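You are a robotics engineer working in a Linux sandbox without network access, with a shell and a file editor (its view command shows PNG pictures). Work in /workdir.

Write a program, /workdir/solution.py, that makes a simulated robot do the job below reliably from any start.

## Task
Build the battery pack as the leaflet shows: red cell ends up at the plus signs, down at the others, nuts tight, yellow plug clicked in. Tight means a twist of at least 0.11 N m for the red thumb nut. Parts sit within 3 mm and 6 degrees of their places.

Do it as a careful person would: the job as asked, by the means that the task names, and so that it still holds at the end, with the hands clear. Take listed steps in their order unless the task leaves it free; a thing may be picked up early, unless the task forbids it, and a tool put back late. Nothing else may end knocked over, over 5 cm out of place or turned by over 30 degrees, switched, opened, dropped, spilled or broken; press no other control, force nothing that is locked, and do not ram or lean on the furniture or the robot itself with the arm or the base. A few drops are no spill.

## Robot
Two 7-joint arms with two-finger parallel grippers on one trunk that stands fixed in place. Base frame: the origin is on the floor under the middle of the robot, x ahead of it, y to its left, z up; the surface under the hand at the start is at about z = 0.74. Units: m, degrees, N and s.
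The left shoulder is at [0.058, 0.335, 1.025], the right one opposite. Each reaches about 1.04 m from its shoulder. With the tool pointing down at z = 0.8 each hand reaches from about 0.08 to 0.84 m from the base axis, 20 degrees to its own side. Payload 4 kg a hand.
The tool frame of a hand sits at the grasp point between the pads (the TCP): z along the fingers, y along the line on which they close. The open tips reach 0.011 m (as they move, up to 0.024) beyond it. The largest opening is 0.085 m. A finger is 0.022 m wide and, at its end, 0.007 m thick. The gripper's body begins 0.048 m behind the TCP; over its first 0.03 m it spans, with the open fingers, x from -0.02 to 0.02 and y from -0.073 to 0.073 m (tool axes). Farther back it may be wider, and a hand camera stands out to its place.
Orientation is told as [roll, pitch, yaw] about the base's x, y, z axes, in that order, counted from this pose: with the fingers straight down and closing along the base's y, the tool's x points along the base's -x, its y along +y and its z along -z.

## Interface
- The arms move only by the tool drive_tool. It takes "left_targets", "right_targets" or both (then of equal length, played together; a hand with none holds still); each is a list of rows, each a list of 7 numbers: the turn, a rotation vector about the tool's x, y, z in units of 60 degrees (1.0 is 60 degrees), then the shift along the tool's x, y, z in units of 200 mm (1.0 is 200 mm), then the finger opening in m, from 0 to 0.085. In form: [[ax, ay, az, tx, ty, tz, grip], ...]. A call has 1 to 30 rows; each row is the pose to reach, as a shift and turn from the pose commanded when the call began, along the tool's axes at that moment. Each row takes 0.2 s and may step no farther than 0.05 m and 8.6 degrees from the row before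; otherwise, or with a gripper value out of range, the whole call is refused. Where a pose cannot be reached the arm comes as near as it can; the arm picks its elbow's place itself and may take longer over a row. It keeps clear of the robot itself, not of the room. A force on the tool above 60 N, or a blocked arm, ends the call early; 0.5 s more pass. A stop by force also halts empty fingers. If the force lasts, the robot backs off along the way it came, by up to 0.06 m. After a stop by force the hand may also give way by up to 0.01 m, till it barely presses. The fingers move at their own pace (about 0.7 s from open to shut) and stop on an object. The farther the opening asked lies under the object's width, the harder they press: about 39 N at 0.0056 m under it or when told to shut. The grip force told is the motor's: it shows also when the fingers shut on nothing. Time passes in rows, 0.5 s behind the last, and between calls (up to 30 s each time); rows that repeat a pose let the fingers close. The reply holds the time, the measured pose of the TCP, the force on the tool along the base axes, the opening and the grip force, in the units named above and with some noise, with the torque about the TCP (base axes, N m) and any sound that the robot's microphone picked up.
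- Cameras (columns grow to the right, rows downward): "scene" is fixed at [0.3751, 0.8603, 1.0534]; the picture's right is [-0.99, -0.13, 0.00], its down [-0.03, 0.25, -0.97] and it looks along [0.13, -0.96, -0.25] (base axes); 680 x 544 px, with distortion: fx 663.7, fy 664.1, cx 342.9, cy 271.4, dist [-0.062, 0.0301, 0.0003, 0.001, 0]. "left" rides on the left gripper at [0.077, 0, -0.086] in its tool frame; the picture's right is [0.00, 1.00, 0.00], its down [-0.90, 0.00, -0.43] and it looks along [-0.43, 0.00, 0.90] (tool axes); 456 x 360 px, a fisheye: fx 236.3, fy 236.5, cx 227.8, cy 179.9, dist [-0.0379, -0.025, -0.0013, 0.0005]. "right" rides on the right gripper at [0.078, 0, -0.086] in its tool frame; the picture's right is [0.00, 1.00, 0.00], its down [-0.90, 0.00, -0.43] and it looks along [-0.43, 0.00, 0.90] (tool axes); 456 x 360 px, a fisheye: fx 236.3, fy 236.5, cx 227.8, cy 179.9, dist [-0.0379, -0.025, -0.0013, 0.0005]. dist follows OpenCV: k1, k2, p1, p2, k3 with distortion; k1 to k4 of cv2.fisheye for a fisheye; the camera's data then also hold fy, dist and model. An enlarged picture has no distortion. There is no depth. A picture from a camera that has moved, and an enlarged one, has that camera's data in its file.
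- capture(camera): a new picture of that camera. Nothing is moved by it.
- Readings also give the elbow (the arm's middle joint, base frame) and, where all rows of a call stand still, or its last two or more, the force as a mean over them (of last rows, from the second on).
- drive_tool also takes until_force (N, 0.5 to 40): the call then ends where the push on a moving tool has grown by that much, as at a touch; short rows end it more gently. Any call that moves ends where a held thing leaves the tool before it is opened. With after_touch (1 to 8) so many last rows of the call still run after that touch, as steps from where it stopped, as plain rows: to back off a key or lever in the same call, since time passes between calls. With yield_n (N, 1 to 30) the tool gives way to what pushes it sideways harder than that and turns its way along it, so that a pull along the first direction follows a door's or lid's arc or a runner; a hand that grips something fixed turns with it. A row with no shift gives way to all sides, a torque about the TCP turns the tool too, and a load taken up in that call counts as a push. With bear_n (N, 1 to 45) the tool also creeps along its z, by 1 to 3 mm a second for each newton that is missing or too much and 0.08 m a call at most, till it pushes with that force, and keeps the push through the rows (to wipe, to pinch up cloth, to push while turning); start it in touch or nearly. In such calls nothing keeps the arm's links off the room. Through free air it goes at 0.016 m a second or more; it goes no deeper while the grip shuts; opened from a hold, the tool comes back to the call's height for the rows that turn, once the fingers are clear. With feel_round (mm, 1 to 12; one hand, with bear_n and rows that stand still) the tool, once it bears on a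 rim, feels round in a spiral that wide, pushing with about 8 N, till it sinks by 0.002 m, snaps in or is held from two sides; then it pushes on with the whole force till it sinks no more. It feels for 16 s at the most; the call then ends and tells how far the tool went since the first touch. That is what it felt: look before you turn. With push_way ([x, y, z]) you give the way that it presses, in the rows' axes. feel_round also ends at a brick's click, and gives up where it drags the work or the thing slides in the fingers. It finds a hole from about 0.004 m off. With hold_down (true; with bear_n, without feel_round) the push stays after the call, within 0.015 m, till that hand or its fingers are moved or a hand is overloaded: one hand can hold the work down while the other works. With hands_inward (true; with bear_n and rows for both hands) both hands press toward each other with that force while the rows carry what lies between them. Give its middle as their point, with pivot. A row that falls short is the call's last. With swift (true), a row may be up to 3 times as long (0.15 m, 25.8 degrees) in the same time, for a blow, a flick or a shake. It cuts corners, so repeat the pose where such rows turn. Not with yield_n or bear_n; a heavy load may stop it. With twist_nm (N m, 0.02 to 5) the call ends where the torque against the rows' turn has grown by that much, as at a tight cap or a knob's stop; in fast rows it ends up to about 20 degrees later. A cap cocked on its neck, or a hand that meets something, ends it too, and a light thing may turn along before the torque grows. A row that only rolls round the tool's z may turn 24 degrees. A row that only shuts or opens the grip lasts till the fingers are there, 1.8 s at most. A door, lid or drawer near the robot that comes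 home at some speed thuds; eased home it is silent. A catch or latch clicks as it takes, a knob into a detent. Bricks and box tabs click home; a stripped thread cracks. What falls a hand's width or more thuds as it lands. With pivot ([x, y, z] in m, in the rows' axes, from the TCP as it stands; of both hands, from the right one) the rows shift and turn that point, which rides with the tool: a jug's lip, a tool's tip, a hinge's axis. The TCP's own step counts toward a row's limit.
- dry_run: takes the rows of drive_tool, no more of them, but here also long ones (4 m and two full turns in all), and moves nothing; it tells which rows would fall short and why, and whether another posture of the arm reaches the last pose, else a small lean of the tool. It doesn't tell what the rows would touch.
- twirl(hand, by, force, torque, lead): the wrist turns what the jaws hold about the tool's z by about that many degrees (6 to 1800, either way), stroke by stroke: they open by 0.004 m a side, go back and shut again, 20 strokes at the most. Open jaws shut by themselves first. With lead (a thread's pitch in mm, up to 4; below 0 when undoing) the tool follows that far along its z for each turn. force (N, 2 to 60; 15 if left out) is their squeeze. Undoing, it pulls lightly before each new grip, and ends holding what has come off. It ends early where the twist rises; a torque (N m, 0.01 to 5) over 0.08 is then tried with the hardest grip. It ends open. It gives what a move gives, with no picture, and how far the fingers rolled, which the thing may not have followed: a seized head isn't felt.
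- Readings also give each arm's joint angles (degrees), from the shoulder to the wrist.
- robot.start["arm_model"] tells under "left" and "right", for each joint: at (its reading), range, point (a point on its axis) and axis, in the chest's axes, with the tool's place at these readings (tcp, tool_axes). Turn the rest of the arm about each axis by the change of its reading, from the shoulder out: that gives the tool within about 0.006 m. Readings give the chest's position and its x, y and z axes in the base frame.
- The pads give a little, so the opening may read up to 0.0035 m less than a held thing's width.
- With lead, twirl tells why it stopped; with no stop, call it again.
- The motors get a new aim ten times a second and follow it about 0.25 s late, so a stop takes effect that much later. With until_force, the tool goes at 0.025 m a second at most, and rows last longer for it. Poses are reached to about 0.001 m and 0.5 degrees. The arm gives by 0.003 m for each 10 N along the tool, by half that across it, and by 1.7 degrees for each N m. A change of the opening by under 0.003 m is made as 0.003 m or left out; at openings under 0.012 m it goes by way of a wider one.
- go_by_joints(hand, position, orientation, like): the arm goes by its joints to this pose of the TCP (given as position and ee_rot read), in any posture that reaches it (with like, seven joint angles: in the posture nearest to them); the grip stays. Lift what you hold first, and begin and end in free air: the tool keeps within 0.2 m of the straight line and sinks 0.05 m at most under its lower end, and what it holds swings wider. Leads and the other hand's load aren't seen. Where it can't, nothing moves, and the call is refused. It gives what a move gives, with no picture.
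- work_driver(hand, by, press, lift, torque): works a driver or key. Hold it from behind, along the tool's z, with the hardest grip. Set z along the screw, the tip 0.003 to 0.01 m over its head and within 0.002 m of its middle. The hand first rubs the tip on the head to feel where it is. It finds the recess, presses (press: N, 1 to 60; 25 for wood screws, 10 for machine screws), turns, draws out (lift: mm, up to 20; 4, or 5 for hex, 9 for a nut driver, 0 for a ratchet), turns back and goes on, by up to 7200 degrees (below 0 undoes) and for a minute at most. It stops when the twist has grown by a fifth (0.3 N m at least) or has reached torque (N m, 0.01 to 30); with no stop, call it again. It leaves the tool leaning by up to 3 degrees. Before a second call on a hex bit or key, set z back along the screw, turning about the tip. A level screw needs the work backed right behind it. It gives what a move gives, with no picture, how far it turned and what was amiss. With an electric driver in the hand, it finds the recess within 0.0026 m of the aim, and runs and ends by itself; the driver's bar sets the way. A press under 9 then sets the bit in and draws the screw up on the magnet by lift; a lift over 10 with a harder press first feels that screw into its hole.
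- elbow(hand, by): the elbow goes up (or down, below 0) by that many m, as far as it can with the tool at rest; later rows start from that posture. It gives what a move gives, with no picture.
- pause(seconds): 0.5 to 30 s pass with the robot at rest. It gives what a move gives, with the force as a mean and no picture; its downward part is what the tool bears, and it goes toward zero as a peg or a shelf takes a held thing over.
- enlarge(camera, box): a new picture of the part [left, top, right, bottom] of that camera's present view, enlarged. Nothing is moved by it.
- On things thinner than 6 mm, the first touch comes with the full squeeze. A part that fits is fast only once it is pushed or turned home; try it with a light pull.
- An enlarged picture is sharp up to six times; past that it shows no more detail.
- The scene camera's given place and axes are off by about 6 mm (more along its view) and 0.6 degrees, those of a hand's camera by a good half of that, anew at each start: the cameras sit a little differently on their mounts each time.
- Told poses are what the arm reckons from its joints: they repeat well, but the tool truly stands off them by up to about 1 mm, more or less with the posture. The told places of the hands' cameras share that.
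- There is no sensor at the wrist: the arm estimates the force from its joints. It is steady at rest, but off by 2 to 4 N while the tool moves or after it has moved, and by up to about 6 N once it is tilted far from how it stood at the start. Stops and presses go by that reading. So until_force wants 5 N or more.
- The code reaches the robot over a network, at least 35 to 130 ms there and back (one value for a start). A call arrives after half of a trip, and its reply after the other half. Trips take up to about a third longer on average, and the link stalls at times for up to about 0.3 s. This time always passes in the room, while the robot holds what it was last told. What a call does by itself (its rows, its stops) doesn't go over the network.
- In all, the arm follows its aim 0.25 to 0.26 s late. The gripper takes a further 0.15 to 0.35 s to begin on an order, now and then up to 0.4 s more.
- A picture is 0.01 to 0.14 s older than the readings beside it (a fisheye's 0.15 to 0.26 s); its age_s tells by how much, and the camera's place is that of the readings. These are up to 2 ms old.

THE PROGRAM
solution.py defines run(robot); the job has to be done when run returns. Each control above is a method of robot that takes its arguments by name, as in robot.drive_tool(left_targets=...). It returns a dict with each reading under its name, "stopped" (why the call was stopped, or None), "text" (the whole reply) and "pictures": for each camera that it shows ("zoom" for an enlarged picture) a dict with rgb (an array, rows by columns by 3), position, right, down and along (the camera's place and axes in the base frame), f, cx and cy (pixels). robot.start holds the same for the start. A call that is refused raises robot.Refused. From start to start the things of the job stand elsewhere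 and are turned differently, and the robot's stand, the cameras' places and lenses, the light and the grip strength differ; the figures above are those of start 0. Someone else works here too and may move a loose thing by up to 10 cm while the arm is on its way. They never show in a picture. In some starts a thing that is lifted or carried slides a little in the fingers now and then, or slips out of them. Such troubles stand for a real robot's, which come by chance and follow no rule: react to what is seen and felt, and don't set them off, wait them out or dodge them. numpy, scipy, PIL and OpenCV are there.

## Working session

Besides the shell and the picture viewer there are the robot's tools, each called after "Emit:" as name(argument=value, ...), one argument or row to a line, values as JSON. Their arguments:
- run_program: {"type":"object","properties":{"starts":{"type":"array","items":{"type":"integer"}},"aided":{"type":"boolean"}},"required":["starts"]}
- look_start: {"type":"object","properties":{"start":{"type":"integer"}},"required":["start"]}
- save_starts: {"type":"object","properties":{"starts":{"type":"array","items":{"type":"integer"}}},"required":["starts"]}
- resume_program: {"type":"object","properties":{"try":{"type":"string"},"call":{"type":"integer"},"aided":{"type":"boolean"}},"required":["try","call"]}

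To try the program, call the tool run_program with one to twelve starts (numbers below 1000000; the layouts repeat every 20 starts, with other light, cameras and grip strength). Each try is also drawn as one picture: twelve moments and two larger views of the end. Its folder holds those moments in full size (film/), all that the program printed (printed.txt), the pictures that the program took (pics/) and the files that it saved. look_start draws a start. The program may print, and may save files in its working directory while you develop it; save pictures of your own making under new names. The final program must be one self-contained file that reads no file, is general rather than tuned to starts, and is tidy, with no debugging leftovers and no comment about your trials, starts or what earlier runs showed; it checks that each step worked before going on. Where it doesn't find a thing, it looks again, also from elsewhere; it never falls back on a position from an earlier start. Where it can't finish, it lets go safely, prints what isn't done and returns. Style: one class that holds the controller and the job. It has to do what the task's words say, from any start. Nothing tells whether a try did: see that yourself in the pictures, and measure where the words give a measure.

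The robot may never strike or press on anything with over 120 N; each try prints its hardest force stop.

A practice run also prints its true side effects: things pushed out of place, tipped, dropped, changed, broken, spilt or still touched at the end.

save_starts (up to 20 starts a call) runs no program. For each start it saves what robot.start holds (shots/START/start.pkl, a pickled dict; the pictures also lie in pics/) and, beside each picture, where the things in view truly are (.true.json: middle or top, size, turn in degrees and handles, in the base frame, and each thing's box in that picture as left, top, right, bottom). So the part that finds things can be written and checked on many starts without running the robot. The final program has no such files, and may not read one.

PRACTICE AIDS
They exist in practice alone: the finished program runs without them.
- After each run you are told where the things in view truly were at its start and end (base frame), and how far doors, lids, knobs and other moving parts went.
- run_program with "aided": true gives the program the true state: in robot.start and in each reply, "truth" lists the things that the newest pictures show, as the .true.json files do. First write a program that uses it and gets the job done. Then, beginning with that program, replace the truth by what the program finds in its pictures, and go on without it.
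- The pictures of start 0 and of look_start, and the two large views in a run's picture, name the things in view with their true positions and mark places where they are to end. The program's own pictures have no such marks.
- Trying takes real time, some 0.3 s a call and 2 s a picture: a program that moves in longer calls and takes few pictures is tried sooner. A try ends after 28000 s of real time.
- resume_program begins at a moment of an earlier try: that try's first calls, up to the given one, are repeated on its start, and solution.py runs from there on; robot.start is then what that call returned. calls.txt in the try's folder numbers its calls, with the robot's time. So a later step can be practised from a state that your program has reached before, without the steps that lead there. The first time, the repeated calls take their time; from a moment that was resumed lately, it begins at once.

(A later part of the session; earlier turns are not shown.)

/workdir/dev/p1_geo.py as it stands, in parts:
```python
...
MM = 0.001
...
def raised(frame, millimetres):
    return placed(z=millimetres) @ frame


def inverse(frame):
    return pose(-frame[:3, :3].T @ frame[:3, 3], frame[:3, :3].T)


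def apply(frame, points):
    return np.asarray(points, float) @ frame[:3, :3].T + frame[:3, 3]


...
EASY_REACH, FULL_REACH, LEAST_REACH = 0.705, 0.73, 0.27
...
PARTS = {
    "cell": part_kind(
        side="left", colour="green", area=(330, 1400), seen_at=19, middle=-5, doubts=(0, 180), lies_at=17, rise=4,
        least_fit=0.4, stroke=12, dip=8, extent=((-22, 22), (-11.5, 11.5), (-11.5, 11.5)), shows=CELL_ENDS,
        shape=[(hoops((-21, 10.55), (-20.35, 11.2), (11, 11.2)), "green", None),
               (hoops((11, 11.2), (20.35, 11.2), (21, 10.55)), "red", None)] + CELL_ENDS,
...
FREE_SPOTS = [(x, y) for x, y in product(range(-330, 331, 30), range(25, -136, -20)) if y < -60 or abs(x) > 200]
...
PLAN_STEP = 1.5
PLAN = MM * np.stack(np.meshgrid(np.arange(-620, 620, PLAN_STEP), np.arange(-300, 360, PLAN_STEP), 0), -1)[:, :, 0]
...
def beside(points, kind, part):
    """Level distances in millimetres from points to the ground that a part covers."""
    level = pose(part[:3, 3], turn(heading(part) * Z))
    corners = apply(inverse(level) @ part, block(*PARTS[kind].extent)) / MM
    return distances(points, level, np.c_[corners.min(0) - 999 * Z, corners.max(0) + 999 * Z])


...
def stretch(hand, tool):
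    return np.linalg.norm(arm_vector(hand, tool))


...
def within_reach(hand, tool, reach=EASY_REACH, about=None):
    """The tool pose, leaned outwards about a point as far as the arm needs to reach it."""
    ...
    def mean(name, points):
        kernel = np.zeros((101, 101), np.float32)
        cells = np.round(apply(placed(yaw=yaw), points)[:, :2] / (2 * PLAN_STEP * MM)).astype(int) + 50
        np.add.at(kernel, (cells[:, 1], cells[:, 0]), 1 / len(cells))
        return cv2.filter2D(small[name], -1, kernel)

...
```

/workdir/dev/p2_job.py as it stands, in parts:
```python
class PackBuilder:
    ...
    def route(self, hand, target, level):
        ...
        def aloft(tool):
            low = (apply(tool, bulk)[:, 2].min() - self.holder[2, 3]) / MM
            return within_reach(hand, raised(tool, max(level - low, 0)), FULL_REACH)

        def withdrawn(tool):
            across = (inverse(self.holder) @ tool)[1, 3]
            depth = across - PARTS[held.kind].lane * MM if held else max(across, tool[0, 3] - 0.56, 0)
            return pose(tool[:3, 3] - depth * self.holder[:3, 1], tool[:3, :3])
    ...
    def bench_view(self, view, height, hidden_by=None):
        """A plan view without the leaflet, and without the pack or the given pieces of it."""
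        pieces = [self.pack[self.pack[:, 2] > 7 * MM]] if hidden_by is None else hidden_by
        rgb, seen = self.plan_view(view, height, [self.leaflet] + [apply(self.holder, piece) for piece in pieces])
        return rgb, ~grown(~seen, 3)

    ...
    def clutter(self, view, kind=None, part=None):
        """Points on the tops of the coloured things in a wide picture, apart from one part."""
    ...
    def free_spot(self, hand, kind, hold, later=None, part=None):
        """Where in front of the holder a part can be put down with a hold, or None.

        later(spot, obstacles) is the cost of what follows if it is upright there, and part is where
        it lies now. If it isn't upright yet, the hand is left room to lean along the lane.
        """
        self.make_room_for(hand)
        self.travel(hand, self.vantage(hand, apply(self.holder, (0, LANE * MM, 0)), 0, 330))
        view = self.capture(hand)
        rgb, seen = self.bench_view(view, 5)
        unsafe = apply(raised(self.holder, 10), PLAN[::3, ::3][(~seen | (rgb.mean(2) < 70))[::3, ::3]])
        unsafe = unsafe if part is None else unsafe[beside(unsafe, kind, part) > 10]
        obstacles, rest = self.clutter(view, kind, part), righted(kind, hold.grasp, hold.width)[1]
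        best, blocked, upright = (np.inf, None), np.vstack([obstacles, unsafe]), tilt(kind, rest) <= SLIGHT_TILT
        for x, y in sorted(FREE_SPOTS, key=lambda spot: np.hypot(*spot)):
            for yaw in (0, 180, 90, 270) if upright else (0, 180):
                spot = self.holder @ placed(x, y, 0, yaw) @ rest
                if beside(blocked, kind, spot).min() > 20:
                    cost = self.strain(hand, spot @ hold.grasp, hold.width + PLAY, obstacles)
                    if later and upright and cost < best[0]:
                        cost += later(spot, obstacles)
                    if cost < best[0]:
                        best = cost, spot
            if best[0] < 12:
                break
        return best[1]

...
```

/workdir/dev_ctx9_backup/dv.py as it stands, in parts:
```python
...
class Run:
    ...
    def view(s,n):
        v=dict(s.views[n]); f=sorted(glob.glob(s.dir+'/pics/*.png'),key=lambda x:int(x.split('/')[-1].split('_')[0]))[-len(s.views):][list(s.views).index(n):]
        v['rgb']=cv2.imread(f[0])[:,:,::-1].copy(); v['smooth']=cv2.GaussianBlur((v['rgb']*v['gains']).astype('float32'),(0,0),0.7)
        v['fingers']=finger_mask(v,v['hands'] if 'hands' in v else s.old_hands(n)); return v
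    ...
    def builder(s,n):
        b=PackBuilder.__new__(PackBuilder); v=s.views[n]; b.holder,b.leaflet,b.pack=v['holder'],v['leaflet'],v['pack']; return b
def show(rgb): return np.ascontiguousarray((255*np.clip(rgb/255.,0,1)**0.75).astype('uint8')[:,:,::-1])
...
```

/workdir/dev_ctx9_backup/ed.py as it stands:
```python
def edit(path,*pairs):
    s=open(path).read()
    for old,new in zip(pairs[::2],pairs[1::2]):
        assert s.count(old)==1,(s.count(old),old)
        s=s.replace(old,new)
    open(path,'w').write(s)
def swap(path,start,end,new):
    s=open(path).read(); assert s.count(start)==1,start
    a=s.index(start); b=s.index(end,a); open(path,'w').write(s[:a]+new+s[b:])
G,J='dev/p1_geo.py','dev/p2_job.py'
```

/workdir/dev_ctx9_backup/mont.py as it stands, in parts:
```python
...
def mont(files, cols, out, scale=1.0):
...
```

```bash
cd /workdir && export OMP_NUM_THREADS=1; sed -n 86,92p runs/023_start903/log.txt | cut -c1-200; cat > /tmp/fs.py <<'E'
import sys; sys.path.insert(0,'dev')
from dv import *
r=Run('023:903'); ims=[]
for n in (61,96):
    b=r.builder(n); v=r.view(n); rgb,seen=b.bench_view(v,5); im=show(rgb); im[~seen|(rgb.mean(2)<70)]//=3
    for p in apply(inverse(b.holder),b.clutter(v))[::3]:
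        q=((p-PLAN[0,0])[:2]/MM/PLAN_STEP).astype(int); cv2.circle(im,tuple(q),0,(0,0,255),-1)
    for p in FREE_SPOTS:
        q=((np.array(p)-PLAN[0,0,:2]/MM)/PLAN_STEP).astype(int); cv2.circle(im,tuple(q),2,(0,255,0),-1)
    ims.append(im[::-1].copy())
mont(ims,2,'dev/m.png',0.9)
E
python3 /tmp/fs.py
```

```text
91 t157 travel<look<examine<search<upset<c r 8 [ 420.  -488.5  943.9] [0.1, -0.2, -89.8] F [1.7, -1.7, -0.6] T [0.21, 0.24, 0.01] o85.1 J(-17 18 8 106 -3 57 117) 
   spot cover 92 ['[420.00 -475.24 740.07 | -0.0 -0.0 98.2]']
   fit examine cover [93] x1 q 0.99 [420.17 -475.33 740.08 | 0.2 0.0 98.3] d [-0.12 -0.15 0.00 | 0.2 -0.1 0.0]
94 t159 travel<park<free_spot<upset<comple r 8 [ 380.5 -430.1 1000.2] [-0.1, 0.0, -119.9] F [0.9, -0.4, -1.0] T [0.02, 0.02, 0.02] o85.1 J(-8 7 11 108 -1 65 80) 
95 t164 travel<free_spot<upset<complete l 20 [450.7 -87.6 982.9] [-0.1, 0.1, 0.3] F [0.2, 0.8, -0.9] T [-0.19, -0.19, -0.09] o85.1 J(22 51 -62 61 43 89 107) 
PRINT upset failed TypeError("'NoneType' object is not subscriptable")
=== STEP cover [0.00 0.00 58.00 | 0.0 0.0 0.0] after call 96 t 164 cpu 11Traceback (most recent call last):
  File "/tmp/fs.py", line 6, in <module>
    for p in apply(inverse(b.holder),b.clutter(v))[::3]:
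                                     ~~~~~~~~~^^^
  File "<string>", line 1016, in clutter
  File "<string>", line 888, in fixtures
AttributeError: 'PackBuilder' object has no attribute 'bumps'
```

View /workdir/dev/m.png

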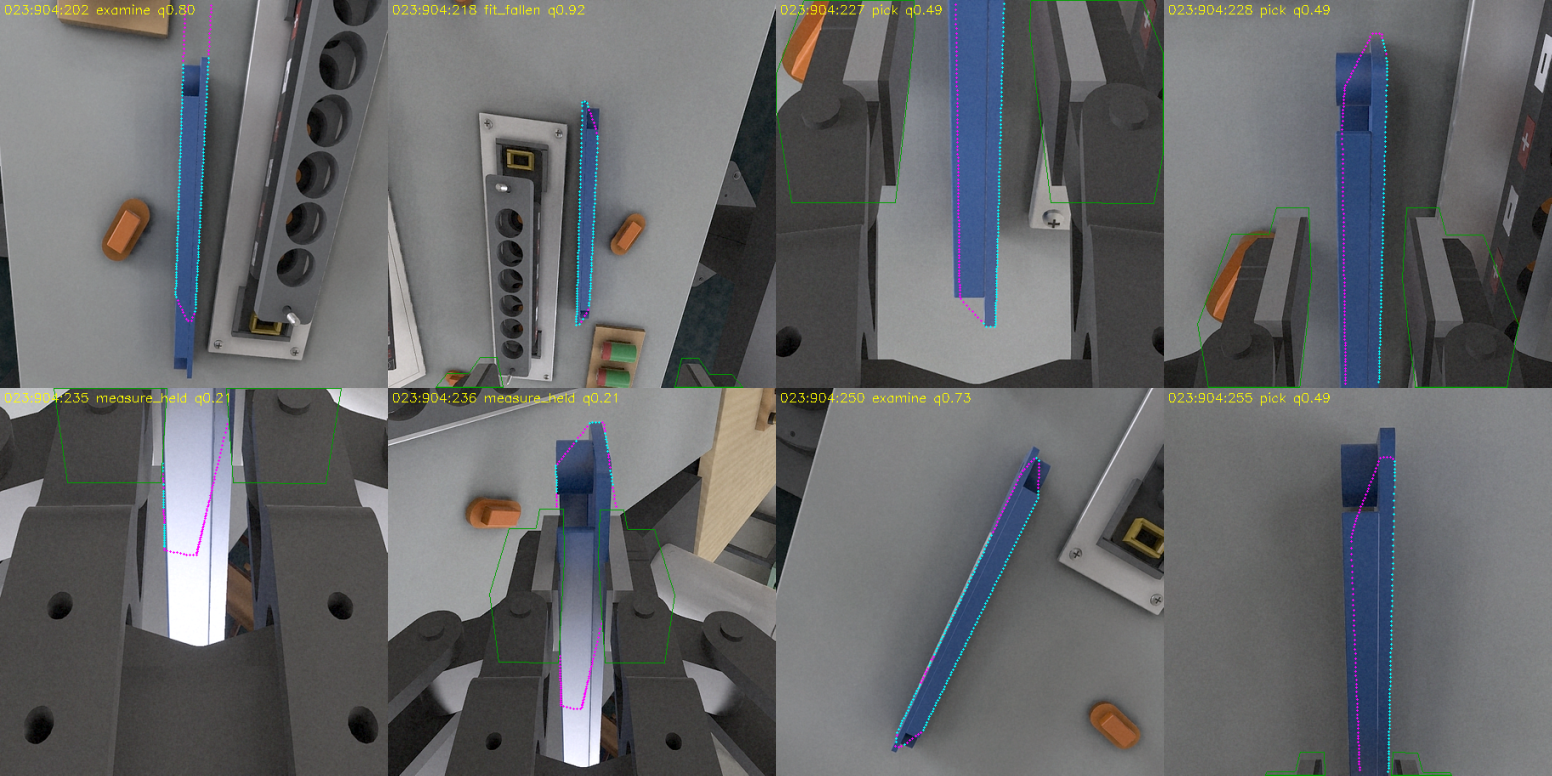

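```bash
cd /workdir && export OMP_NUM_THREADS=1; sed -i "s/b=r.builder(n);/b=r.builder(n); b.bumps=[];/" /tmp/fs.py; python3 /tmp/fs.py && echo ok
```

```text
ok
```

View /workdir/dev/m.png

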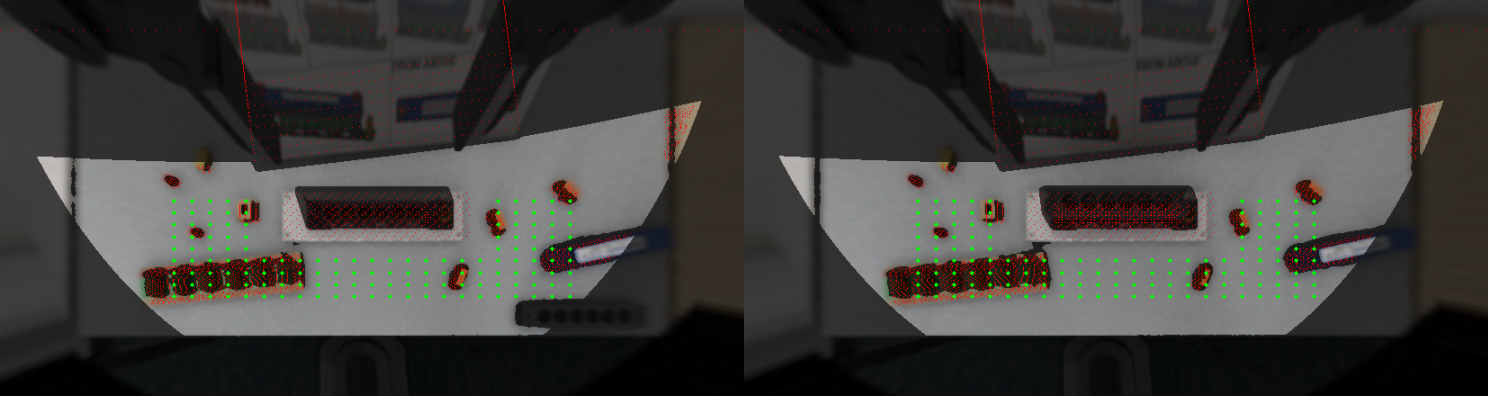

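```bash
cd /workdir && export OMP_NUM_THREADS=1; python3 - <<'E'
import sys; sys.path.insert(0,'dev')
from ed import *
edit(J,'''                if beside(blocked, kind, spot).min() > 20:''','''                if beside(blocked, kind, spot).min() > (9 if PARTS[kind].long else 20):''',
'''            low = (apply(tool, bulk)[:, 2].min() - self.holder[2, 3]) / MM
            return within_reach(hand, raised(tool, max(level - low, 0)), FULL_REACH)
''','''            low = (apply(tool, bulk)[:, 2].min() - self.holder[2, 3]) / MM
            tool = raised(tool, max(level - low, 0))
            while stretch(hand, tool) < LEAST_REACH:
                tool = raised(tool, 5)
            return within_reach(hand, tool, FULL_REACH)
''')
E
cat dev/build.py dev/exp_many.py dev/exp_drop.py; python3 dev/build.py && timeout 500 python3 dev/fake.py 2 0.03 | tail -5
```

```text
"""python3 dev/build.py [final] [stop=N] [resume=RUN:CALL]"""
import sys,pickle,glob
opt=dict(a.split('=') if '=' in a else (a,1) for a in sys.argv[1:])
s=open('dev/p1_geo.py').read()+open('dev/p2_job.py').read()
if 'final' not in opt:
    res=None
    if 'resume' in opt:
        r,c=opt['resume'].split(':'); st=pickle.load(open(glob.glob(f'runs/{r}*/dev.pkl')[0],'rb'))[2]; res=(int(c),st[int(c)])
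    s+=open('dev/tail.py').read()+(open('dev/exp_%s.py'%opt['exp']).read() if 'exp' in opt else '')+'\nSTOP=%r\nRESUME=%r\n'%(int(opt['stop']) if 'stop' in opt else None,res)
open('solution.py','w').write(s)
compile(s,'solution.py','exec')

# forced drops (practice only) + truth log
import random
NAMES = {'cell': 'green cell', 'frame': 'grey cell frame', 'link': 'copper link', 'cover': 'blue pack cover', 'nut': 'red thumb nut', 'plug': 'yellow arming plug'}
P_DROP, GO_ON = {'cell': .6, 'frame': .8, 'link': .8, 'cover': .8, 'nut': 1, 'plug': 1}, True
Dev0 = Dev
class Dev(Dev0):
    fuse = None; kind = None; known = set()
    def arm(s, longest=430):
        s.fuse = None
        if random.random() < s.left_drops:
            s.which = random.choice(['left', 'right']) if s.kind in TAKING_GRIPS else None
            s.fuse = random.uniform(20, 135) if s.which == 'right' else random.uniform(30, longest if s.which is None or longest > 400 else 80)
        s.left_drops -= 1
    def complete(s, kind, seat):
        s.kind = kind; s.left_drops = P_DROP[kind]; s.arm()
        ok = super().complete(kind, seat); s.fuse = None
        if not ok: log('FAILED', kind); _print('FAILED', kind); s.attempt(s.recover, True)
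        return ok or (GO_ON and kind != 'cell')
    def tell(s, r):
        for t in r.get('truth') or []:
            key = (t['name'], *[round(c * 200) for c in t['centre']], round(t.get('tilt', 0) / 8))
            if key not in s.known and t['name'] == NAMES.get(s.kind) and not any(s.held.values()):
                log('   TRUE', t['name'], (apply(inverse(s.holder), t['centre']) / MM).round(), 'yaw', round(t['yaw'] - heading(s.holder)), 'tilt', t.get('tilt'), t.get('foot_top_z'))
            s.known.add(key)
    def call(s, control, **a):
        h = 'left' if 'left_targets' in a else 'right'
        if control == 'drive_tool' and 'bear_n' not in a and s.held[h] and s.fuse is not None and s.which in (None, h) and not all(s.held.values()):
            rows = a[h + '_targets']; inv = inverse(s.held[h].grasp)
            at = lambda r: inverse(s.holder) @ s.aim[h] @ pose(np.array(r[3:6]) * .2, turn(np.array(r[:3]) * 60)) @ inv
            P = np.array([at(r)[:3, 3] for r in [[0] * 7] + rows]) / MM; way = np.cumsum(np.linalg.norm(np.diff(P, axis=0), axis=1))
            if s.fuse < way[-1]:
                k = max(int(np.searchsorted(way, s.fuse)) - 1, 0); s.fuse = None; rows = [list(r) for r in (rows + [rows[-1]] * 4)[:min(k + 4, 30)]]
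                for r in rows[k:]: r[6] = (s.held[h].width + 6) * MM
                log('DROP', s.held[h].kind, h, fmt(at(rows[min(k + 1, 29)])))
                super().call(control, **{h + '_targets': rows})
                r = super().call(control, **{h + '_targets': [[0] * 7] * 6}); held = s.held[h]; s.held[h] = None
                s.tell(super().call('capture', camera='scene')); s.views[s.n] = {'gains': 1, 'hands': []}; s.held[h] = held
                s.arm(190); return {**r, 'stopped': 'dropped'}
            s.fuse -= way[-1]
        r = super().call(control, **a); s.tell(r)
        return r
VARIATIONS = VARIATIONS[:8]
_loud = print
def print(*a, **k):
    if 'file' in k or not a[0].startswith('Trouble'): return _loud(*a, **k)
    _print('PRINT', *a, file=LOG)

P_DROP = {'frame': 3, 'cover': 2, 'plug': 4}
Dev.steps = lambda s: [x for x in PackBuilder.steps(s) if x[0] in P_DROP]

# forced drops (practice only) + truth log
import random
NAMES = {'cell': 'green cell', 'frame': 'grey cell frame', 'link': 'copper link', 'cover': 'blue pack cover', 'nut': 'red thumb nut', 'plug': 'yellow arming plug'}
P_DROP, GO_ON = {'cell': .6, 'frame': .8, 'link': .8, 'cover': .8, 'nut': 1, 'plug': 1}, True
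Dev0 = Dev
class Dev(Dev0):
    fuse = None; kind = None; known = set()
    def arm(s, longest=430):
        s.fuse = None
        if random.random() < s.left_drops:
            s.which = random.choice(['left', 'right']) if s.kind in TAKING_GRIPS else None
            s.fuse = random.uniform(20, 135) if s.which == 'right' else random.uniform(30, longest if s.which is None or longest > 400 else 80)
        s.left_drops -= 1
    def complete(s, kind, seat):
        s.kind = kind; s.left_drops = P_DROP[kind]; s.arm()
        ok = super().complete(kind, seat); s.fuse = None
        if not ok: log('FAILED', kind); _print('FAILED', kind); s.attempt(s.recover, True)
        return ok or (GO_ON and kind != 'cell')
    def tell(s, r):
        for t in r.get('truth') or []:
            key = (t['name'], *[round(c * 200) for c in t['centre']], round(t.get('tilt', 0) / 8))
            if key not in s.known and t['name'] == NAMES.get(s.kind) and not any(s.held.values()):
                log('   TRUE', t['name'], (apply(inverse(s.holder), t['centre']) / MM).round(), 'yaw', round(t['yaw'] - heading(s.holder)), 'tilt', t.get('tilt'), t.get('foot_top_z'))
            s.known.add(key)
    def call(s, control, **a):
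        h = 'left' if 'left_targets' in a else 'right'
        if control == 'drive_tool' and 'bear_n' not in a and s.held[h] and s.fuse is not None and s.which in (None, h) and not all(s.held.values()):
            rows = a[h + '_targets']; inv = inverse(s.held[h].grasp)
            at = lambda r: inverse(s.holder) @ s.aim[h] @ pose(np.array(r[3:6]) * .2, turn(np.array(r[:3]) * 60)) @ inv
            P = np.array([at(r)[:3, 3] for r in [[0] * 7] + rows]) / MM; way = np.cumsum(np.linalg.norm(np.diff(P, axis=0), axis=1))
            if s.fuse < way[-1]:
                k = max(int(np.searchsorted(way, s.fuse)) - 1, 0); s.fuse = None; rows = [list(r) for r in (rows + [rows[-1]] * 4)[:min(k + 4, 30)]]
                for r in rows[k:]: r[6] = (s.held[h].width + 6) * MM
                log('DROP', s.held[h].kind, h, fmt(at(rows[min(k + 1, 29)])))
                super().call(control, **{h + '_targets': rows})
                r = super().call(control, **{h + '_targets': [[0] * 7] * 6}); held = s.held[h]; s.held[h] = None
                s.tell(super().call('capture', camera='scene')); s.views[s.n] = {'gains': 1, 'hands': []}; s.held[h] = held
                s.arm(190); return {**r, 'stopped': 'dropped'}
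            s.fuse -= way[-1]
        r = super().call(control, **a); s.tell(r)
        return r
VARIATIONS = VARIATIONS[:5]
_loud = print
def print(*a, **k):
    if 'file' in k or not a[0].startswith('Trouble'): return _loud(*a, **k)
    _print('PRINT', *a, file=LOG)
Trouble: something is in the way of the frame.
Trouble: the cover doesn't find its way into its seat.
Trouble: the left hand missed the nut.
The pack is built.
seed 1 calls 731 rows 4463 x 0.477 cpu 19
```

Emit:
run_program(
  starts=[1001,1003,1005,1006,1009,1011,1012,1015,1016,1017,1018,1019],
)

```text
start 1001: the program ran to its end; ended at 1480 s after 626 calls; force stops 0; side effects: none; picture: runs/024_start1001/film.png
truly, at the start (base frame, m): green cell middle [0.368, 0.306, 0.759], turned -100.0 degrees; green cell middle [0.36, 0.264, 0.759], turned -100.0 degrees; green cell middle [0.353, 0.223, 0.759], turned -100.0 degrees; green cell middle [0.346, 0.181, 0.759], turned -100.0 degrees; green cell middle [0.339, 0.14, 0.759], turned -100.0 degrees; green cell middle [0.331, 0.099, 0.759], turned -100.0 degrees; grey cell frame middle [0.312, -0.19, 0.747], turned -106.0 degrees; copper link middle [0.536, -0.166, 0.748], turned 136.0 degrees; copper link middle [0.579, -0.387, 0.748], turned -96.0 degrees; copper link middle [0.497, -0.413, 0.748], turned 79.0 degrees; blue pack cover middle [0.47, -0.273, 0.747], turned 166.0 degrees; red thumb nut middle [0.506, 0.365, 0.746], turned -36.0 degrees; red thumb nut middle [0.476, 0.285, 0.746], turned -147.0 degrees; yellow arming plug middle [0.463, 0.166, 0.746], turned -8.0 degrees; leaflet middle [0.694, -0.022, 0.873], turned -95.0 degrees; plug rest middle [0.497, 0.209, 0.746], turned -95.0 degrees
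truly, at the end (base frame, m): green cell middle [0.466, -0.065, 0.771], turned -6.0 degrees; green cell middle [0.47, -0.014, 0.771], turned -4.0 degrees; green cell middle [0.474, 0.038, 0.771], turned -4.0 degrees; green cell middle [0.468, -0.04, 0.771], turned 176.0 degrees; green cell middle [0.472, 0.012, 0.771], turned 176.0 degrees; green cell middle [0.476, 0.064, 0.771], turned 176.0 degrees; grey cell frame middle [0.471, 0.0, 0.791], turned -94.0 degrees; blue pack cover middle [0.471, -0.001, 0.805], turned -94.0 degrees; red thumb nut middle [0.464, -0.092, 0.818], turned -19.0 degrees; red thumb nut middle [0.478, 0.091, 0.818], turned -108.0 degrees; yellow arming plug middle [0.462, -0.116, 0.77], turned -94.0 degrees; cell board middle [0.349, 0.202, 0.745], turned -100.0 degrees; plug rest middle [0.497, 0.209, 0.746], turned -95.0 degrees; red coil spring middle [0.362, -0.744, 0.769], turned -95.0 degrees; damper middle [0.268, -0.749, 0.8], turned -95.0 degrees; damper middle [0.205, -0.744, 0.8], turned -95.0 degrees
The pack is built.

start 1003: the program ran to its end; ended at 1281 s after 528 calls; force stops 0; side effects: none; picture: runs/024_start1003/film.png
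truly, at the start (base frame, m): green cell middle [0.414, 0.267, 0.759], turned -88.0 degrees; green cell middle [0.415, 0.225, 0.759], turned -88.0 degrees; green cell middle [0.416, 0.183, 0.759], turned -88.0 degrees; green cell middle [0.417, 0.141, 0.759], turned -88.0 degrees; green cell middle [0.419, 0.099, 0.759], turned -88.0 degrees; green cell middle [0.42, 0.057, 0.759], turned -88.0 degrees; grey cell frame middle [0.314, -0.425, 0.747], turned -94.0 degrees; copper link middle [0.479, -0.299, 0.748], turned 16.0 degrees; copper link middle [0.392, -0.23, 0.748], turned -27.0 degrees; copper link middle [0.522, -0.419, 0.748], turned -140.0 degrees; blue pack cover middle [0.42, -0.475, 0.747], turned 98.0 degrees; red thumb nut middle [0.586, 0.236, 0.746], turned -117.0 degrees; red thumb nut middle [0.497, 0.2, 0.746], turned 170.0 degrees; yellow arming plug middle [0.62, 0.18, 0.746], turned 163.0 degrees; plug rest middle [0.528, 0.116, 0.746], turned -94.0 degrees; cell board middle [0.417, 0.162, 0.745], turned -88.0 degrees
truly, at the end (base frame, m): green cell middle [0.5, -0.158, 0.771], turned -3.0 degrees; green cell middle [0.504, -0.107, 0.771], turned -4.0 degrees; green cell middle [0.507, -0.055, 0.771], turned -3.0 degrees; green cell middle [0.502, -0.133, 0.771], turned 178.0 degrees; green cell middle [0.505, -0.08, 0.771], turned 176.0 degrees; green cell middle [0.509, -0.029, 0.771], turned 175.0 degrees; grey cell frame middle [0.504, -0.093, 0.791], turned -94.0 degrees; blue pack cover middle [0.504, -0.093, 0.805], turned -94.0 degrees; red thumb nut middle [0.498, -0.185, 0.818], turned -111.0 degrees; red thumb nut middle [0.51, -0.002, 0.818], turned -155.0 degrees; yellow arming plug middle [0.496, -0.209, 0.77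], turned -94.0 degrees; folded yellow club t-shirt middle [0.412, 0.58, 0.771], turned -93.0 degrees; folded yellow club t-shirt middle [0.415, 0.584, 0.75], turned -95.0 degrees; cell board middle [0.417, 0.162, 0.745], turned -88.0 degrees; cell holder middle [0.503, -0.105, 0.784], turned -94.0 degrees; plug rest middle [0.528, 0.116, 0.746], turned -94.0 degrees
The pack is built.

start 1005: the program ran to its end; ended at 40 s after 27 calls; force stops 0; side effects: none; picture: runs/024_start1005/film.png
truly, at the start (base frame, m): green cell middle [0.44, 0.346, 0.759], turned -89.0 degrees; green cell middle [0.44, 0.304, 0.759], turned -89.0 degrees; green cell middle [0.441, 0.262, 0.759], turned -89.0 degrees; green cell middle [0.442, 0.22, 0.759], turned -89.0 degrees; green cell middle [0.443, 0.178, 0.759], turned -89.0 degrees; green cell middle [0.444, 0.136, 0.759], turned -89.0 degrees; grey cell frame middle [0.455, -0.281, 0.747], turned -77.0 degrees; copper link middle [0.458, -0.021, 0.748], turned -110.0 degrees; copper link middle [0.518, -0.435, 0.748], turned 37.0 degrees; copper link middle [0.679, -0.359, 0.748], turned 13.0 degrees; blue pack cover middle [0.563, -0.28, 0.747], turned -76.0 degrees; red thumb nut middle [0.661, 0.273, 0.746], turned 114.0 degrees; red thumb nut middle [0.513, 0.223, 0.746], turned 130.0 degrees; yellow arming plug middle [0.74, 0.19, 0.746], turned -38.0 degrees; cell board middle [0.442, 0.241, 0.745], turned -89.0 degrees; cell holder middle [0.58, 0.001, 0.784], turned -88.0 degrees
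truly, at the end (base frame, m): green cell middle [0.44, 0.346, 0.759], turned -89.0 degrees; green cell middle [0.44, 0.304, 0.759], turned -89.0 degrees; green cell middle [0.441, 0.262, 0.759], turned -89.0 degrees; green cell middle [0.442, 0.22, 0.759], turned -89.0 degrees; green cell middle [0.443, 0.178, 0.759], turned -89.0 degrees; green cell middle [0.444, 0.136, 0.759], turned -89.0 degrees; grey cell frame middle [0.455, -0.281, 0.747], turned -77.0 degrees; copper link middle [0.458, -0.021, 0.748], turned -110.0 degrees; copper link middle [0.518, -0.435, 0.748], turned 37.0 degrees; copper link middle [0.679, -0.359, 0.748], turned 13.0 degrees; blue pack cover middle [0.563, -0.28, 0.747], turned -76.0 degrees; red thumb nut middle [0.661, 0.273, 0.746], turned 114.0 degrees; red thumb nut middle [0.513, 0.223, 0.746], turned 130.0 degrees; yellow arming plug middle [0.74, 0.19, 0.746], turned -38.0 degrees; cell board middle [0.442, 0.241, 0.745], turned -89.0 degrees; folded yellow club t-shirt middle [0.415, 0.672, 0.771], turned -87.0 degrees
Trouble: the signs or the leaflet weren't made out.
Trouble: the signs or the leaflet weren't made out.
Nothing is fitted: the holder couldn't be measured.

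start 1006: the program ran to its end; ended at 1304 s after 557 calls; force stops 0; side effects: none; picture: runs/024_start1006/film.png
truly, at the start (base frame, m): green cell middle [0.397, 0.406, 0.759], turned -74.0 degrees; green cell middle [0.408, 0.365, 0.759], turned -74.0 degrees; green cell middle [0.419, 0.325, 0.759], turned -74.0 degrees; green cell middle [0.431, 0.284, 0.759], turned -74.0 degrees; green cell middle [0.442, 0.244, 0.759], turned -74.0 degrees; green cell middle [0.453, 0.203, 0.759], turned -74.0 degrees; grey cell frame middle [0.502, -0.112, 0.747], turned 119.0 degrees; copper link middle [0.801, -0.196, 0.748], turned 37.0 degrees; copper link middle [0.674, -0.064, 0.748], turned -74.0 degrees; copper link middle [0.693, -0.263, 0.748], turned 100.0 degrees; blue pack cover middle [0.577, -0.322, 0.747], turned 114.0 degrees; red thumb nut middle [0.537, 0.501, 0.746], turned 23.0 degrees; red thumb nut middle [0.626, 0.268, 0.746], turned -8.0 degrees; yellow arming plug middle [0.624, 0.316, 0.746], turned -36.0 degrees; cell holder middle [0.584, 0.05, 0.784], turned -84.0 degrees; cell board middle [0.425, 0.305, 0.745], turned -74.0 degrees
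truly, at the end (base frame, m): green cell middle [0.587, 0.022, 0.771], turned -174.0 degrees; green cell middle [0.576, 0.126, 0.771], turned -175.0 degrees; grey cell frame middle [0.583, 0.061, 0.791], turned 96.0 degrees; blue pack cover middle [0.583, 0.061, 0.805], turned -84.0 degrees; red thumb nut middle [0.573, 0.153, 0.818], turned 20.0 degrees; yellow arming plug middle [0.596, -0.054, 0.77], turned -84.0 degrees; cell board middle [0.425, 0.305, 0.745], turned -74.0 degrees; plug rest middle [0.569, 0.272, 0.746], turned -84.0 degrees; folded yellow club t-shirt middle [0.372, 0.708, 0.771], turned -82.0 degrees; damper middle [0.461, -0.719, 0.8], turned -84.0 degrees; folded yellow club t-shirt middle [0.374, 0.712, 0.75], turned -85.0 degrees; damper middle [0.524, -0.712, 0.8], turned -84.0 degrees; red coil spring middle [0.615, -0.689, 0.769], turned -84.0 degrees; bleeding block middle [0.496, -0.748, 0.749], turned -84.0 degrees; damper middle [0.468, -0.783, 0.8], turned -84.0 degrees; damper middle [0.531, -0.776, 0.8], turned -84.0 degrees
Trouble: the cell slipped out of the left hand.
The pack is built.

start 1009: the program ran to its end; ended at 1480 s after 582 calls; force stops 0; side effects: none; picture: runs/024_start1009/film.png
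truly, at the start (base frame, m): green cell middle [0.616, 0.32, 0.759], turned -94.0 degrees; green cell middle [0.614, 0.278, 0.759], turned -94.0 degrees; green cell middle [0.611, 0.236, 0.759], turned -94.0 degrees; green cell middle [0.608, 0.194, 0.759], turned -94.0 degrees; green cell middle [0.606, 0.152, 0.759], turned -94.0 degrees; green cell middle [0.603, 0.111, 0.759], turned -94.0 degrees; grey cell frame middle [0.529, -0.321, 0.747], turned -97.0 degrees; copper link middle [0.754, -0.235, 0.748], turned -133.0 degrees; copper link middle [0.548, -0.179, 0.748], turned 67.0 degrees; copper link middle [0.739, -0.325, 0.748], turned -139.0 degrees; blue pack cover middle [0.662, -0.302, 0.747], turned -102.0 degrees; red thumb nut middle [0.824, 0.341, 0.746], turned 122.0 degrees; red thumb nut middle [0.71, 0.244, 0.746], turned 119.0 degrees; yellow arming plug middle [0.803, 0.136, 0.746], turned -37.0 degrees; cell board middle [0.61, 0.215, 0.745], turned -94.0 degrees
truly, at the end (base frame, m): green cell middle [0.713, -0.047, 0.771], turned -7.0 degrees; green cell middle [0.716, -0.021, 0.771], turned 173.0 degrees; grey cell frame middle [0.715, -0.033, 0.791], turned -97.0 degrees; blue pack cover middle [0.715, -0.033, 0.805], turned -97.0 degrees; red thumb nut middle [0.725, 0.058, 0.818], turned 115.0 degrees; yellow arming plug middle [0.7, -0.149, 0.77], turned -97.0 degrees; damper middle [0.416, -0.766, 0.8], turned -97.0 degrees; cell board middle [0.61, 0.215, 0.745], turned -94.0 degrees; folded yellow club t-shirt middle [0.658, 0.643, 0.771], turned -96.0 degrees; damper middle [0.48, -0.774, 0.8], turned -97.0 degrees; folded yellow club t-shirt middle [0.661, 0.647, 0.75], turned -98.0 degrees
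Trouble: the cell slipped out of the left hand.
The pack is built.

start 1011: the program ran to its end; ended at 1271 s after 542 calls; force stops 0; side effects: none; picture: runs/024_start1011/film.png
truly, at the start (base frame, m): green cell middle [0.344, 0.314, 0.759], turned -81.0 degrees; green cell middle [0.351, 0.273, 0.759], turned -81.0 degrees; green cell middle [0.357, 0.231, 0.759], turned -81.0 degrees; green cell middle [0.364, 0.19, 0.759], turned -81.0 degrees; green cell middle [0.37, 0.148, 0.759], turned -81.0 degrees; green cell middle [0.376, 0.107, 0.759], turned -81.0 degrees; grey cell frame middle [0.389, -0.195, 0.747], turned -85.0 degrees; copper link middle [0.576, -0.006, 0.748], turned -47.0 degrees; copper link middle [0.551, -0.165, 0.748], turned 61.0 degrees; copper link middle [0.652, -0.343, 0.748], turned 147.0 degrees; blue pack cover middle [0.488, -0.298, 0.747], turned -77.0 degrees; red thumb nut middle [0.568, 0.27, 0.746], turned -175.0 degrees; red thumb nut middle [0.436, 0.266, 0.746], turned -3.0 degrees; yellow arming plug middle [0.437, 0.218, 0.748], turned 173.0 degrees; cell board middle [0.36, 0.21, 0.745], turned -81.0 degrees; plug rest middle [0.491, 0.275, 0.746], turned -86.0 degrees
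truly, at the end (base frame, m): green cell middle [0.495, 0.103, 0.771], turned 4.0 degrees; green cell middle [0.501, 0.026, 0.771], turned -176.0 degrees; green cell middle [0.497, 0.078, 0.771], turned -176.0 degrees; green cell middle [0.493, 0.13, 0.771], turned -177.0 degrees; green cell middle [0.503, 0.0, 0.771], turned 4.0 degrees; green cell middle [0.499, 0.052, 0.771], turned 4.0 degrees; grey cell frame middle [0.498, 0.065, 0.791], turned -86.0 degrees; blue pack cover middle [0.498, 0.065, 0.805], turned 95.0 degrees; red thumb nut middle [0.505, -0.027, 0.818], turned -80.0 degrees; red thumb nut middle [0.491, 0.157, 0.818], turned -3.0 degrees; yellow arming plug middle [0.507, -0.051, 0.77], turned -85.0 degrees; plug rest middle [0.491, 0.275, 0.746], turned -86.0 degrees; cell board middle [0.36, 0.21, 0.745], turned -81.0 degrees; damper middle [0.415, -0.707, 0.8], turned -86.0 degrees; damper middle [0.351, -0.712, 0.8], turned -86.0 degrees; red coil spring middle [0.506, -0.687, 0.769], turned -86.0 degrees
Trouble: the link is no longer where it was.
The pack is built.

start 1012: the program ran to its end; ended at 1505 s after 607 calls; force stops 0; side effects: none; picture: runs/024_start1012/film.png
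truly, at the start (base frame, m): green cell middle [0.533, 0.295, 0.759], turned -85.0 degrees; green cell middle [0.536, 0.253, 0.759], turned -85.0 degrees; green cell middle [0.54, 0.212, 0.759], turned -85.0 degrees; green cell middle [0.544, 0.17, 0.759], turned -85.0 degrees; green cell middle [0.548, 0.128, 0.759], turned -85.0 degrees; green cell middle [0.552, 0.086, 0.759], turned -85.0 degrees; grey cell frame middle [0.597, -0.304, 0.747], turned 100.0 degrees; copper link middle [0.781, -0.265, 0.748], turned 142.0 degrees; copper link middle [0.746, 0.025, 0.748], turned 29.0 degrees; copper link middle [0.708, -0.326, 0.748], turned 73.0 degrees; blue pack cover middle [0.832, -0.456, 0.747], turned -159.0 degrees; red thumb nut middle [0.692, 0.259, 0.746], turned 65.0 degrees; red thumb nut middle [0.609, 0.262, 0.746], turned -63.0 degrees; yellow arming plug middle [0.74, 0.139, 0.746], turned 137.0 degrees; cell holder middle [0.681, -0.045, 0.784], turned -85.0 degrees; cell board middle [0.542, 0.191, 0.745], turned -85.0 degrees
truly, at the end (base frame, m): green cell middle [0.682, -0.047, 0.771], turned 7.0 degrees; green cell middle [0.677, 0.005, 0.771], turned 5.0 degrees; green cell middle [0.68, -0.021, 0.771], turned -175.0 degrees; green cell middle [0.674, 0.031, 0.771], turned -173.0 degrees; grey cell frame middle [0.681, -0.034, 0.791], turned 95.0 degrees; blue pack cover middle [0.68, -0.034, 0.805], turned -85.0 degrees; red thumb nut middle [0.672, 0.058, 0.818], turned 162.0 degrees; yellow arming plug middle [0.691, -0.149, 0.77], turned -84.0 degrees; folded yellow club t-shirt middle [0.48, 0.616, 0.771], turned -83.0 degrees; folded yellow club t-shirt middle [0.483, 0.62, 0.75], turned -86.0 degrees; cell board middle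 [0.542, 0.19, 0.745], turned -85.0 degrees
Trouble: the nut slipped out of the left hand.
The pack is built.

start 1015: the program ran to its end; ended at 1371 s after 588 calls; force stops 0; side effects: none; picture: runs/024_start1015/film.png
truly, at the start (base frame, m): green cell middle [0.402, 0.263, 0.759], turned -100.0 degrees; green cell middle [0.395, 0.222, 0.759], turned -100.0 degrees; green cell middle [0.388, 0.181, 0.759], turned -100.0 degrees; green cell middle [0.381, 0.139, 0.759], turned -100.0 degrees; green cell middle [0.374, 0.098, 0.759], turned -100.0 degrees; green cell middle [0.367, 0.056, 0.759], turned -100.0 degrees; grey cell frame middle [0.365, -0.09, 0.747], turned -67.0 degrees; copper link middle [0.568, -0.133, 0.748], turned -111.0 degrees; copper link middle [0.618, -0.408, 0.748], turned 6.0 degrees; copper link middle [0.404, -0.231, 0.748], turned -38.0 degrees; blue pack cover middle [0.459, -0.392, 0.747], turned -99.0 degrees; red thumb nut middle [0.534, 0.282, 0.746], turned 171.0 degrees; red thumb nut middle [0.57, 0.22, 0.746], turned -120.0 degrees; yellow arming plug middle [0.583, 0.12, 0.746], turned 95.0 degrees; cell holder middle [0.497, -0.055, 0.784], turned -93.0 degrees; leaflet middle [0.731, -0.055, 0.873], turned -93.0 degrees
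truly, at the end (base frame, m): green cell middle [0.494, -0.109, 0.771], turned 1.0 degrees; green cell middle [0.497, -0.056, 0.771], turned 3.0 degrees; green cell middle [0.499, -0.004, 0.771], turned -1.0 degrees; green cell middle [0.496, -0.082, 0.771], turned 176.0 degrees; green cell middle [0.498, -0.031, 0.771], turned 177.0 degrees; green cell middle [0.501, 0.022, 0.771], turned 179.0 degrees; grey cell frame middle [0.498, -0.043, 0.791], turned -93.0 degrees; blue pack cover middle [0.497, -0.043, 0.805], turned -93.0 degrees; red thumb nut middle [0.493, -0.135, 0.818], turned 129.0 degrees; red thumb nut middle [0.502, 0.049, 0.818], turned -82.0 degrees; yellow arming plug middle [0.492, -0.159, 0.77], turned -93.0 degrees; folded yellow club t-shirt middle [0.394, 0.628, 0.771], turned -92.0 degrees; folded yellow club t-shirt middle [0.397, 0.632, 0.75], turned -94.0 degrees; cell board middle [0.385, 0.16, 0.745], turned -100.0 degrees; plug rest middle [0.518, 0.166, 0.746], turned -93.0 degrees; red coil spring middle [0.409, -0.79, 0.769], turned -93.0 degrees
Trouble: the plug slipped out of the right hand.
The pack is built.

start 1016: the program ran to its end; ended at 1754 s after 799 calls; force stops 0; side effects: none; picture: runs/024_start1016/film.png
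truly, at the start (base frame, m): green cell middle [0.432, 0.25, 0.759], turned -97.0 degrees; green cell middle [0.427, 0.209, 0.759], turned -97.0 degrees; green cell middle [0.422, 0.167, 0.759], turned -97.0 degrees; green cell middle [0.417, 0.125, 0.759], turned -97.0 degrees; green cell middle [0.413, 0.083, 0.759], turned -97.0 degrees; green cell middle [0.408, 0.042, 0.759], turned -97.0 degrees; grey cell frame middle [0.398, -0.275, 0.747], turned -79.0 degrees; copper link middle [0.451, -0.135, 0.748], turned -34.0 degrees; copper link middle [0.628, -0.039, 0.748], turned 142.0 degrees; copper link middle [0.522, -0.275, 0.748], turned 102.0 degrees; blue pack cover middle [0.661, -0.389, 0.747], turned -139.0 degrees; red thumb nut middle [0.659, 0.375, 0.746], turned 143.0 degrees; red thumb nut middle [0.638, 0.175, 0.746], turned 85.0 degrees; yellow arming plug middle [0.648, 0.094, 0.746], turned -131.0 degrees; plug rest middle [0.556, 0.149, 0.746], turned -92.0 degrees; cell board middle [0.42, 0.146, 0.745], turned -97.0 degrees
truly, at the end (base frame, m): green cell middle [0.535, -0.126, 0.771], turned -21.0 degrees; green cell middle [0.537, -0.074, 0.771], turned -3.0 degrees; green cell middle [0.539, -0.022, 0.771], turned -3.0 degrees; green cell middle [0.536, -0.1, 0.771], turned 179.0 degrees; green cell middle [0.538, -0.048, 0.771], turned 174.0 degrees; green cell middle [0.54, 0.004, 0.771], turned 177.0 degrees; grey cell frame middle [0.538, -0.061, 0.791], turned -92.0 degrees; blue pack cover middle [0.537, -0.061, 0.805], turned -92.0 degrees; red thumb nut middle [0.541, 0.031, 0.818], turned 84.0 degrees; red thumb nut middle [0.534, -0.152, 0.818], turned -57.0 degrees; yellow arming plug middle [0.533, -0.176, 0.77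], turned 88.0 degrees; folded yellow club t-shirt middle [0.426, 0.609, 0.771], turned -91.0 degrees; folded yellow club t-shirt middle [0.429, 0.613, 0.75], turned -94.0 degrees; cell board middle [0.42, 0.146, 0.745], turned -97.0 degrees; plug rest middle [0.556, 0.149, 0.746], turned -92.0 degrees
Trouble: the cell slipped out of the left hand.
Trouble: the frame isn't seen in its seat.
Trouble: the right hand missed the link.
Trouble: the nut slipped out of the left hand.
Trouble: the left hand met something on its way to the nut.
Trouble: the left hand met something on its way to the nut.
Trouble: the plug slipped out of the left hand.
Trouble: the plug slipped out of the left hand.
Trouble: the right arm is at its limit.
Trouble: the plug slipped out of the right hand.
The pack is built.

start 1017: the program ran to its end; ended at 1328 s after 576 calls; force stops 0; side effects: none; picture: runs/024_start1017/film.png
truly, at the start (base frame, m): green cell middle [0.525, 0.289, 0.759], turned -96.0 degrees; green cell middle [0.52, 0.248, 0.759], turned -96.0 degrees; green cell middle [0.515, 0.206, 0.759], turned -96.0 degrees; green cell middle [0.51, 0.164, 0.759], turned -96.0 degrees; green cell middle [0.506, 0.122, 0.759], turned -96.0 degrees; green cell middle [0.501, 0.081, 0.759], turned -96.0 degrees; grey cell frame middle [0.524, -0.451, 0.747], turned 93.0 degrees; copper link middle [0.457, -0.121, 0.748], turned -180.0 degrees; copper link middle [0.425, -0.282, 0.748], turned 95.0 degrees; copper link middle [0.423, -0.177, 0.748], turned 85.0 degrees; blue pack cover middle [0.687, -0.422, 0.747], turned 179.0 degrees; red thumb nut middle [0.713, 0.343, 0.746], turned 104.0 degrees; red thumb nut middle [0.639, 0.254, 0.746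], turned 116.0 degrees; yellow arming plug middle [0.594, 0.087, 0.746], turned 89.0 degrees; cell board middle [0.513, 0.185, 0.745], turned -96.0 degrees; plug rest middle [0.604, 0.125, 0.746], turned -92.0 degrees
truly, at the end (base frame, m): green cell middle [0.583, -0.148, 0.771], turned -4.0 degrees; green cell middle [0.585, -0.097, 0.771], turned -4.0 degrees; green cell middle [0.588, -0.045, 0.771], turned -2.0 degrees; green cell middle [0.584, -0.122, 0.771], turned 178.0 degrees; green cell middle [0.587, -0.071, 0.771], turned 178.0 degrees; green cell middle [0.589, -0.018, 0.771], turned 178.0 degrees; grey cell frame middle [0.586, -0.084, 0.791], turned 88.0 degrees; blue pack cover middle [0.586, -0.084, 0.805], turned -92.0 degrees; red thumb nut middle [0.583, -0.175, 0.818], turned -135.0 degrees; red thumb nut middle [0.59, 0.008, 0.818], turned 137.0 degrees; yellow arming plug middle [0.582, -0.2, 0.77], turned -92.0 degrees; folded yellow club t-shirt middle [0.474, 0.586, 0.771], turned -91.0 degrees; cell board middle [0.513, 0.184, 0.745], turned -96.0 degrees
The pack is built.

start 1018: the program ran to its end; ended at 1194 s after 623 calls; force stops 0; side effects: none; picture: runs/024_start1018/film.png
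truly, at the start (base frame, m): green cell middle [0.46, 0.268, 0.759], turned -100.0 degrees; green cell middle [0.453, 0.226, 0.759], turned -100.0 degrees; green cell middle [0.446, 0.185, 0.759], turned -100.0 degrees; green cell middle [0.438, 0.144, 0.759], turned -100.0 degrees; green cell middle [0.431, 0.102, 0.759], turned -100.0 degrees; green cell middle [0.424, 0.061, 0.759], turned -100.0 degrees; grey cell frame middle [0.379, -0.211, 0.747], turned -78.0 degrees; copper link middle [0.635, -0.408, 0.748], turned 45.0 degrees; copper link middle [0.393, -0.074, 0.748], turned -14.0 degrees; copper link middle [0.646, -0.283, 0.748], turned 92.0 degrees; blue pack cover middle [0.486, -0.283, 0.747], turned 86.0 degrees; red thumb nut middle [0.553, 0.426, 0.746], turned 17.0 degrees; red thumb nut middle [0.703, 0.231, 0.746], turned 9.0 degrees; yellow arming plug middle [0.616, 0.165, 0.746], turned -137.0 degrees; plug rest middle [0.553, 0.194, 0.746], turned -96.0 degrees; cell board middle [0.442, 0.164, 0.745], turned -100.0 degrees
truly, at the end (base frame, m): green cell middle [0.521, -0.027, 0.771], turned 1.0 degrees; green cell middle [0.527, 0.025, 0.771], turned -6.0 degrees; green cell middle [0.519, -0.053, 0.771], turned 175.0 degrees; green cell middle [0.525, -0.001, 0.771], turned 171.0 degrees; green cell middle [0.53, 0.051, 0.771], turned 174.0 degrees; green cell middle [0.517, -0.079, 0.771], turned -5.0 degrees; grey cell frame middle [0.523, -0.014, 0.791], turned -96.0 degrees; blue pack cover middle [0.523, -0.014, 0.805], turned 84.0 degrees; red thumb nut middle [0.532, 0.078, 0.818], turned 22.0 degrees; red thumb nut middle [0.703, 0.231, 0.746], turned 9.0 degrees; yellow arming plug middle [0.616, 0.165, 0.746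], turned -137.0 degrees; folded yellow club t-shirt middle [0.45, 0.661, 0.771], turned -94.0 degrees; folded yellow club t-shirt middle [0.454, 0.665, 0.75], turned -97.0 degrees; cell board middle [0.442, 0.164, 0.745], turned -100.0 degrees; plug rest middle [0.553, 0.194, 0.746], turned -96.0 degrees; red coil spring middle [0.4, -0.756, 0.769], turned -96.0 degrees
Trouble: no nut was found that can be picked up.
Trouble: no nut was found that can be picked up.
Trouble: no nut was found that can be picked up.
Trouble: no nut was found that can be picked up.
Trouble: no nut was found that can be picked up.
Trouble: no nut was found that can be picked up.
Trouble: no nut was found that can be picked up.
Trouble: no nut was found that can be picked up.
Trouble: no nut was found that can be picked up.
Trouble: no nut was found that can be picked up.
Not fitted: nut, plug.

start 1019: the program ran to its end; ended at 1666 s after 750 calls; force stops 0; side effects: none; picture: runs/024_start1019/film.png
truly, at the start (base frame, m): green cell middle [0.433, 0.32, 0.759], turned -88.0 degrees; green cell middle [0.434, 0.278, 0.759], turned -88.0 degrees; green cell middle [0.435, 0.236, 0.759], turned -88.0 degrees; green cell middle [0.437, 0.194, 0.759], turned -88.0 degrees; green cell middle [0.438, 0.152, 0.759], turned -88.0 degrees; green cell middle [0.44, 0.11, 0.759], turned -88.0 degrees; grey cell frame middle [0.471, -0.267, 0.747], turned -79.0 degrees; copper link middle [0.672, -0.385, 0.748], turned -112.0 degrees; copper link middle [0.676, -0.08, 0.748], turned -45.0 degrees; copper link middle [0.64, -0.242, 0.748], turned -71.0 degrees; blue pack cover middle [0.578, -0.241, 0.747], turned -90.0 degrees; red thumb nut middle [0.527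, 0.428, 0.746], turned 172.0 degrees; red thumb nut middle [0.521, 0.356, 0.746], turned -17.0 degrees; yellow arming plug middle [0.646, 0.184, 0.746], turned 31.0 degrees; plug rest middle [0.562, 0.231, 0.746], turned -83.0 degrees; cell board middle [0.436, 0.215, 0.745], turned -88.0 degrees
truly, at the end (base frame, m): green cell middle [0.579, 0.009, 0.771], turned 2.0 degrees; green cell middle [0.573, 0.061, 0.771], turned 6.0 degrees; green cell middle [0.581, -0.017, 0.771], turned -173.0 degrees; green cell middle [0.576, 0.035, 0.771], turned -174.0 degrees; green cell middle [0.569, 0.086, 0.771], turned -176.0 degrees; green cell middle [0.584, -0.043, 0.771], turned 5.0 degrees; grey cell frame middle [0.577, 0.022, 0.791], turned -84.0 degrees; blue pack cover middle [0.577, 0.021, 0.805], turned -84.0 degrees; red thumb nut middle [0.587, -0.07, 0.818], turned 172.0 degrees; red thumb nut middle [0.566, 0.113, 0.818], turned 8.0 degrees; yellow arming plug middle [0.59, -0.094, 0.77], turned -83.0 degrees; folded yellow club t-shirt middle [0.363, 0.666, 0.771], turned -82.0 degrees; cell board middle [0.436, 0.215, 0.745], turned -88.0 degrees; folded yellow club t-shirt middle [0.366, 0.671, 0.75], turned -85.0 degrees; plug rest middle [0.562, 0.231, 0.746], turned -83.0 degrees; damper middle [0.458, -0.76, 0.8], turned -83.0 degrees
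Trouble: the frame isn't seen in its seat.
Trouble: the frame isn't seen in its seat.
Trouble: the frame isn't seen in its seat.
Trouble: the frame isn't seen in its seat.
Trouble: the frame isn't seen in its seat.
Trouble: the frame isn't seen in its seat.
Trouble: the frame isn't seen in its seat.
Trouble: the frame isn't seen in its seat.
Trouble: the frame isn't seen in its seat.
The pack is built.
```

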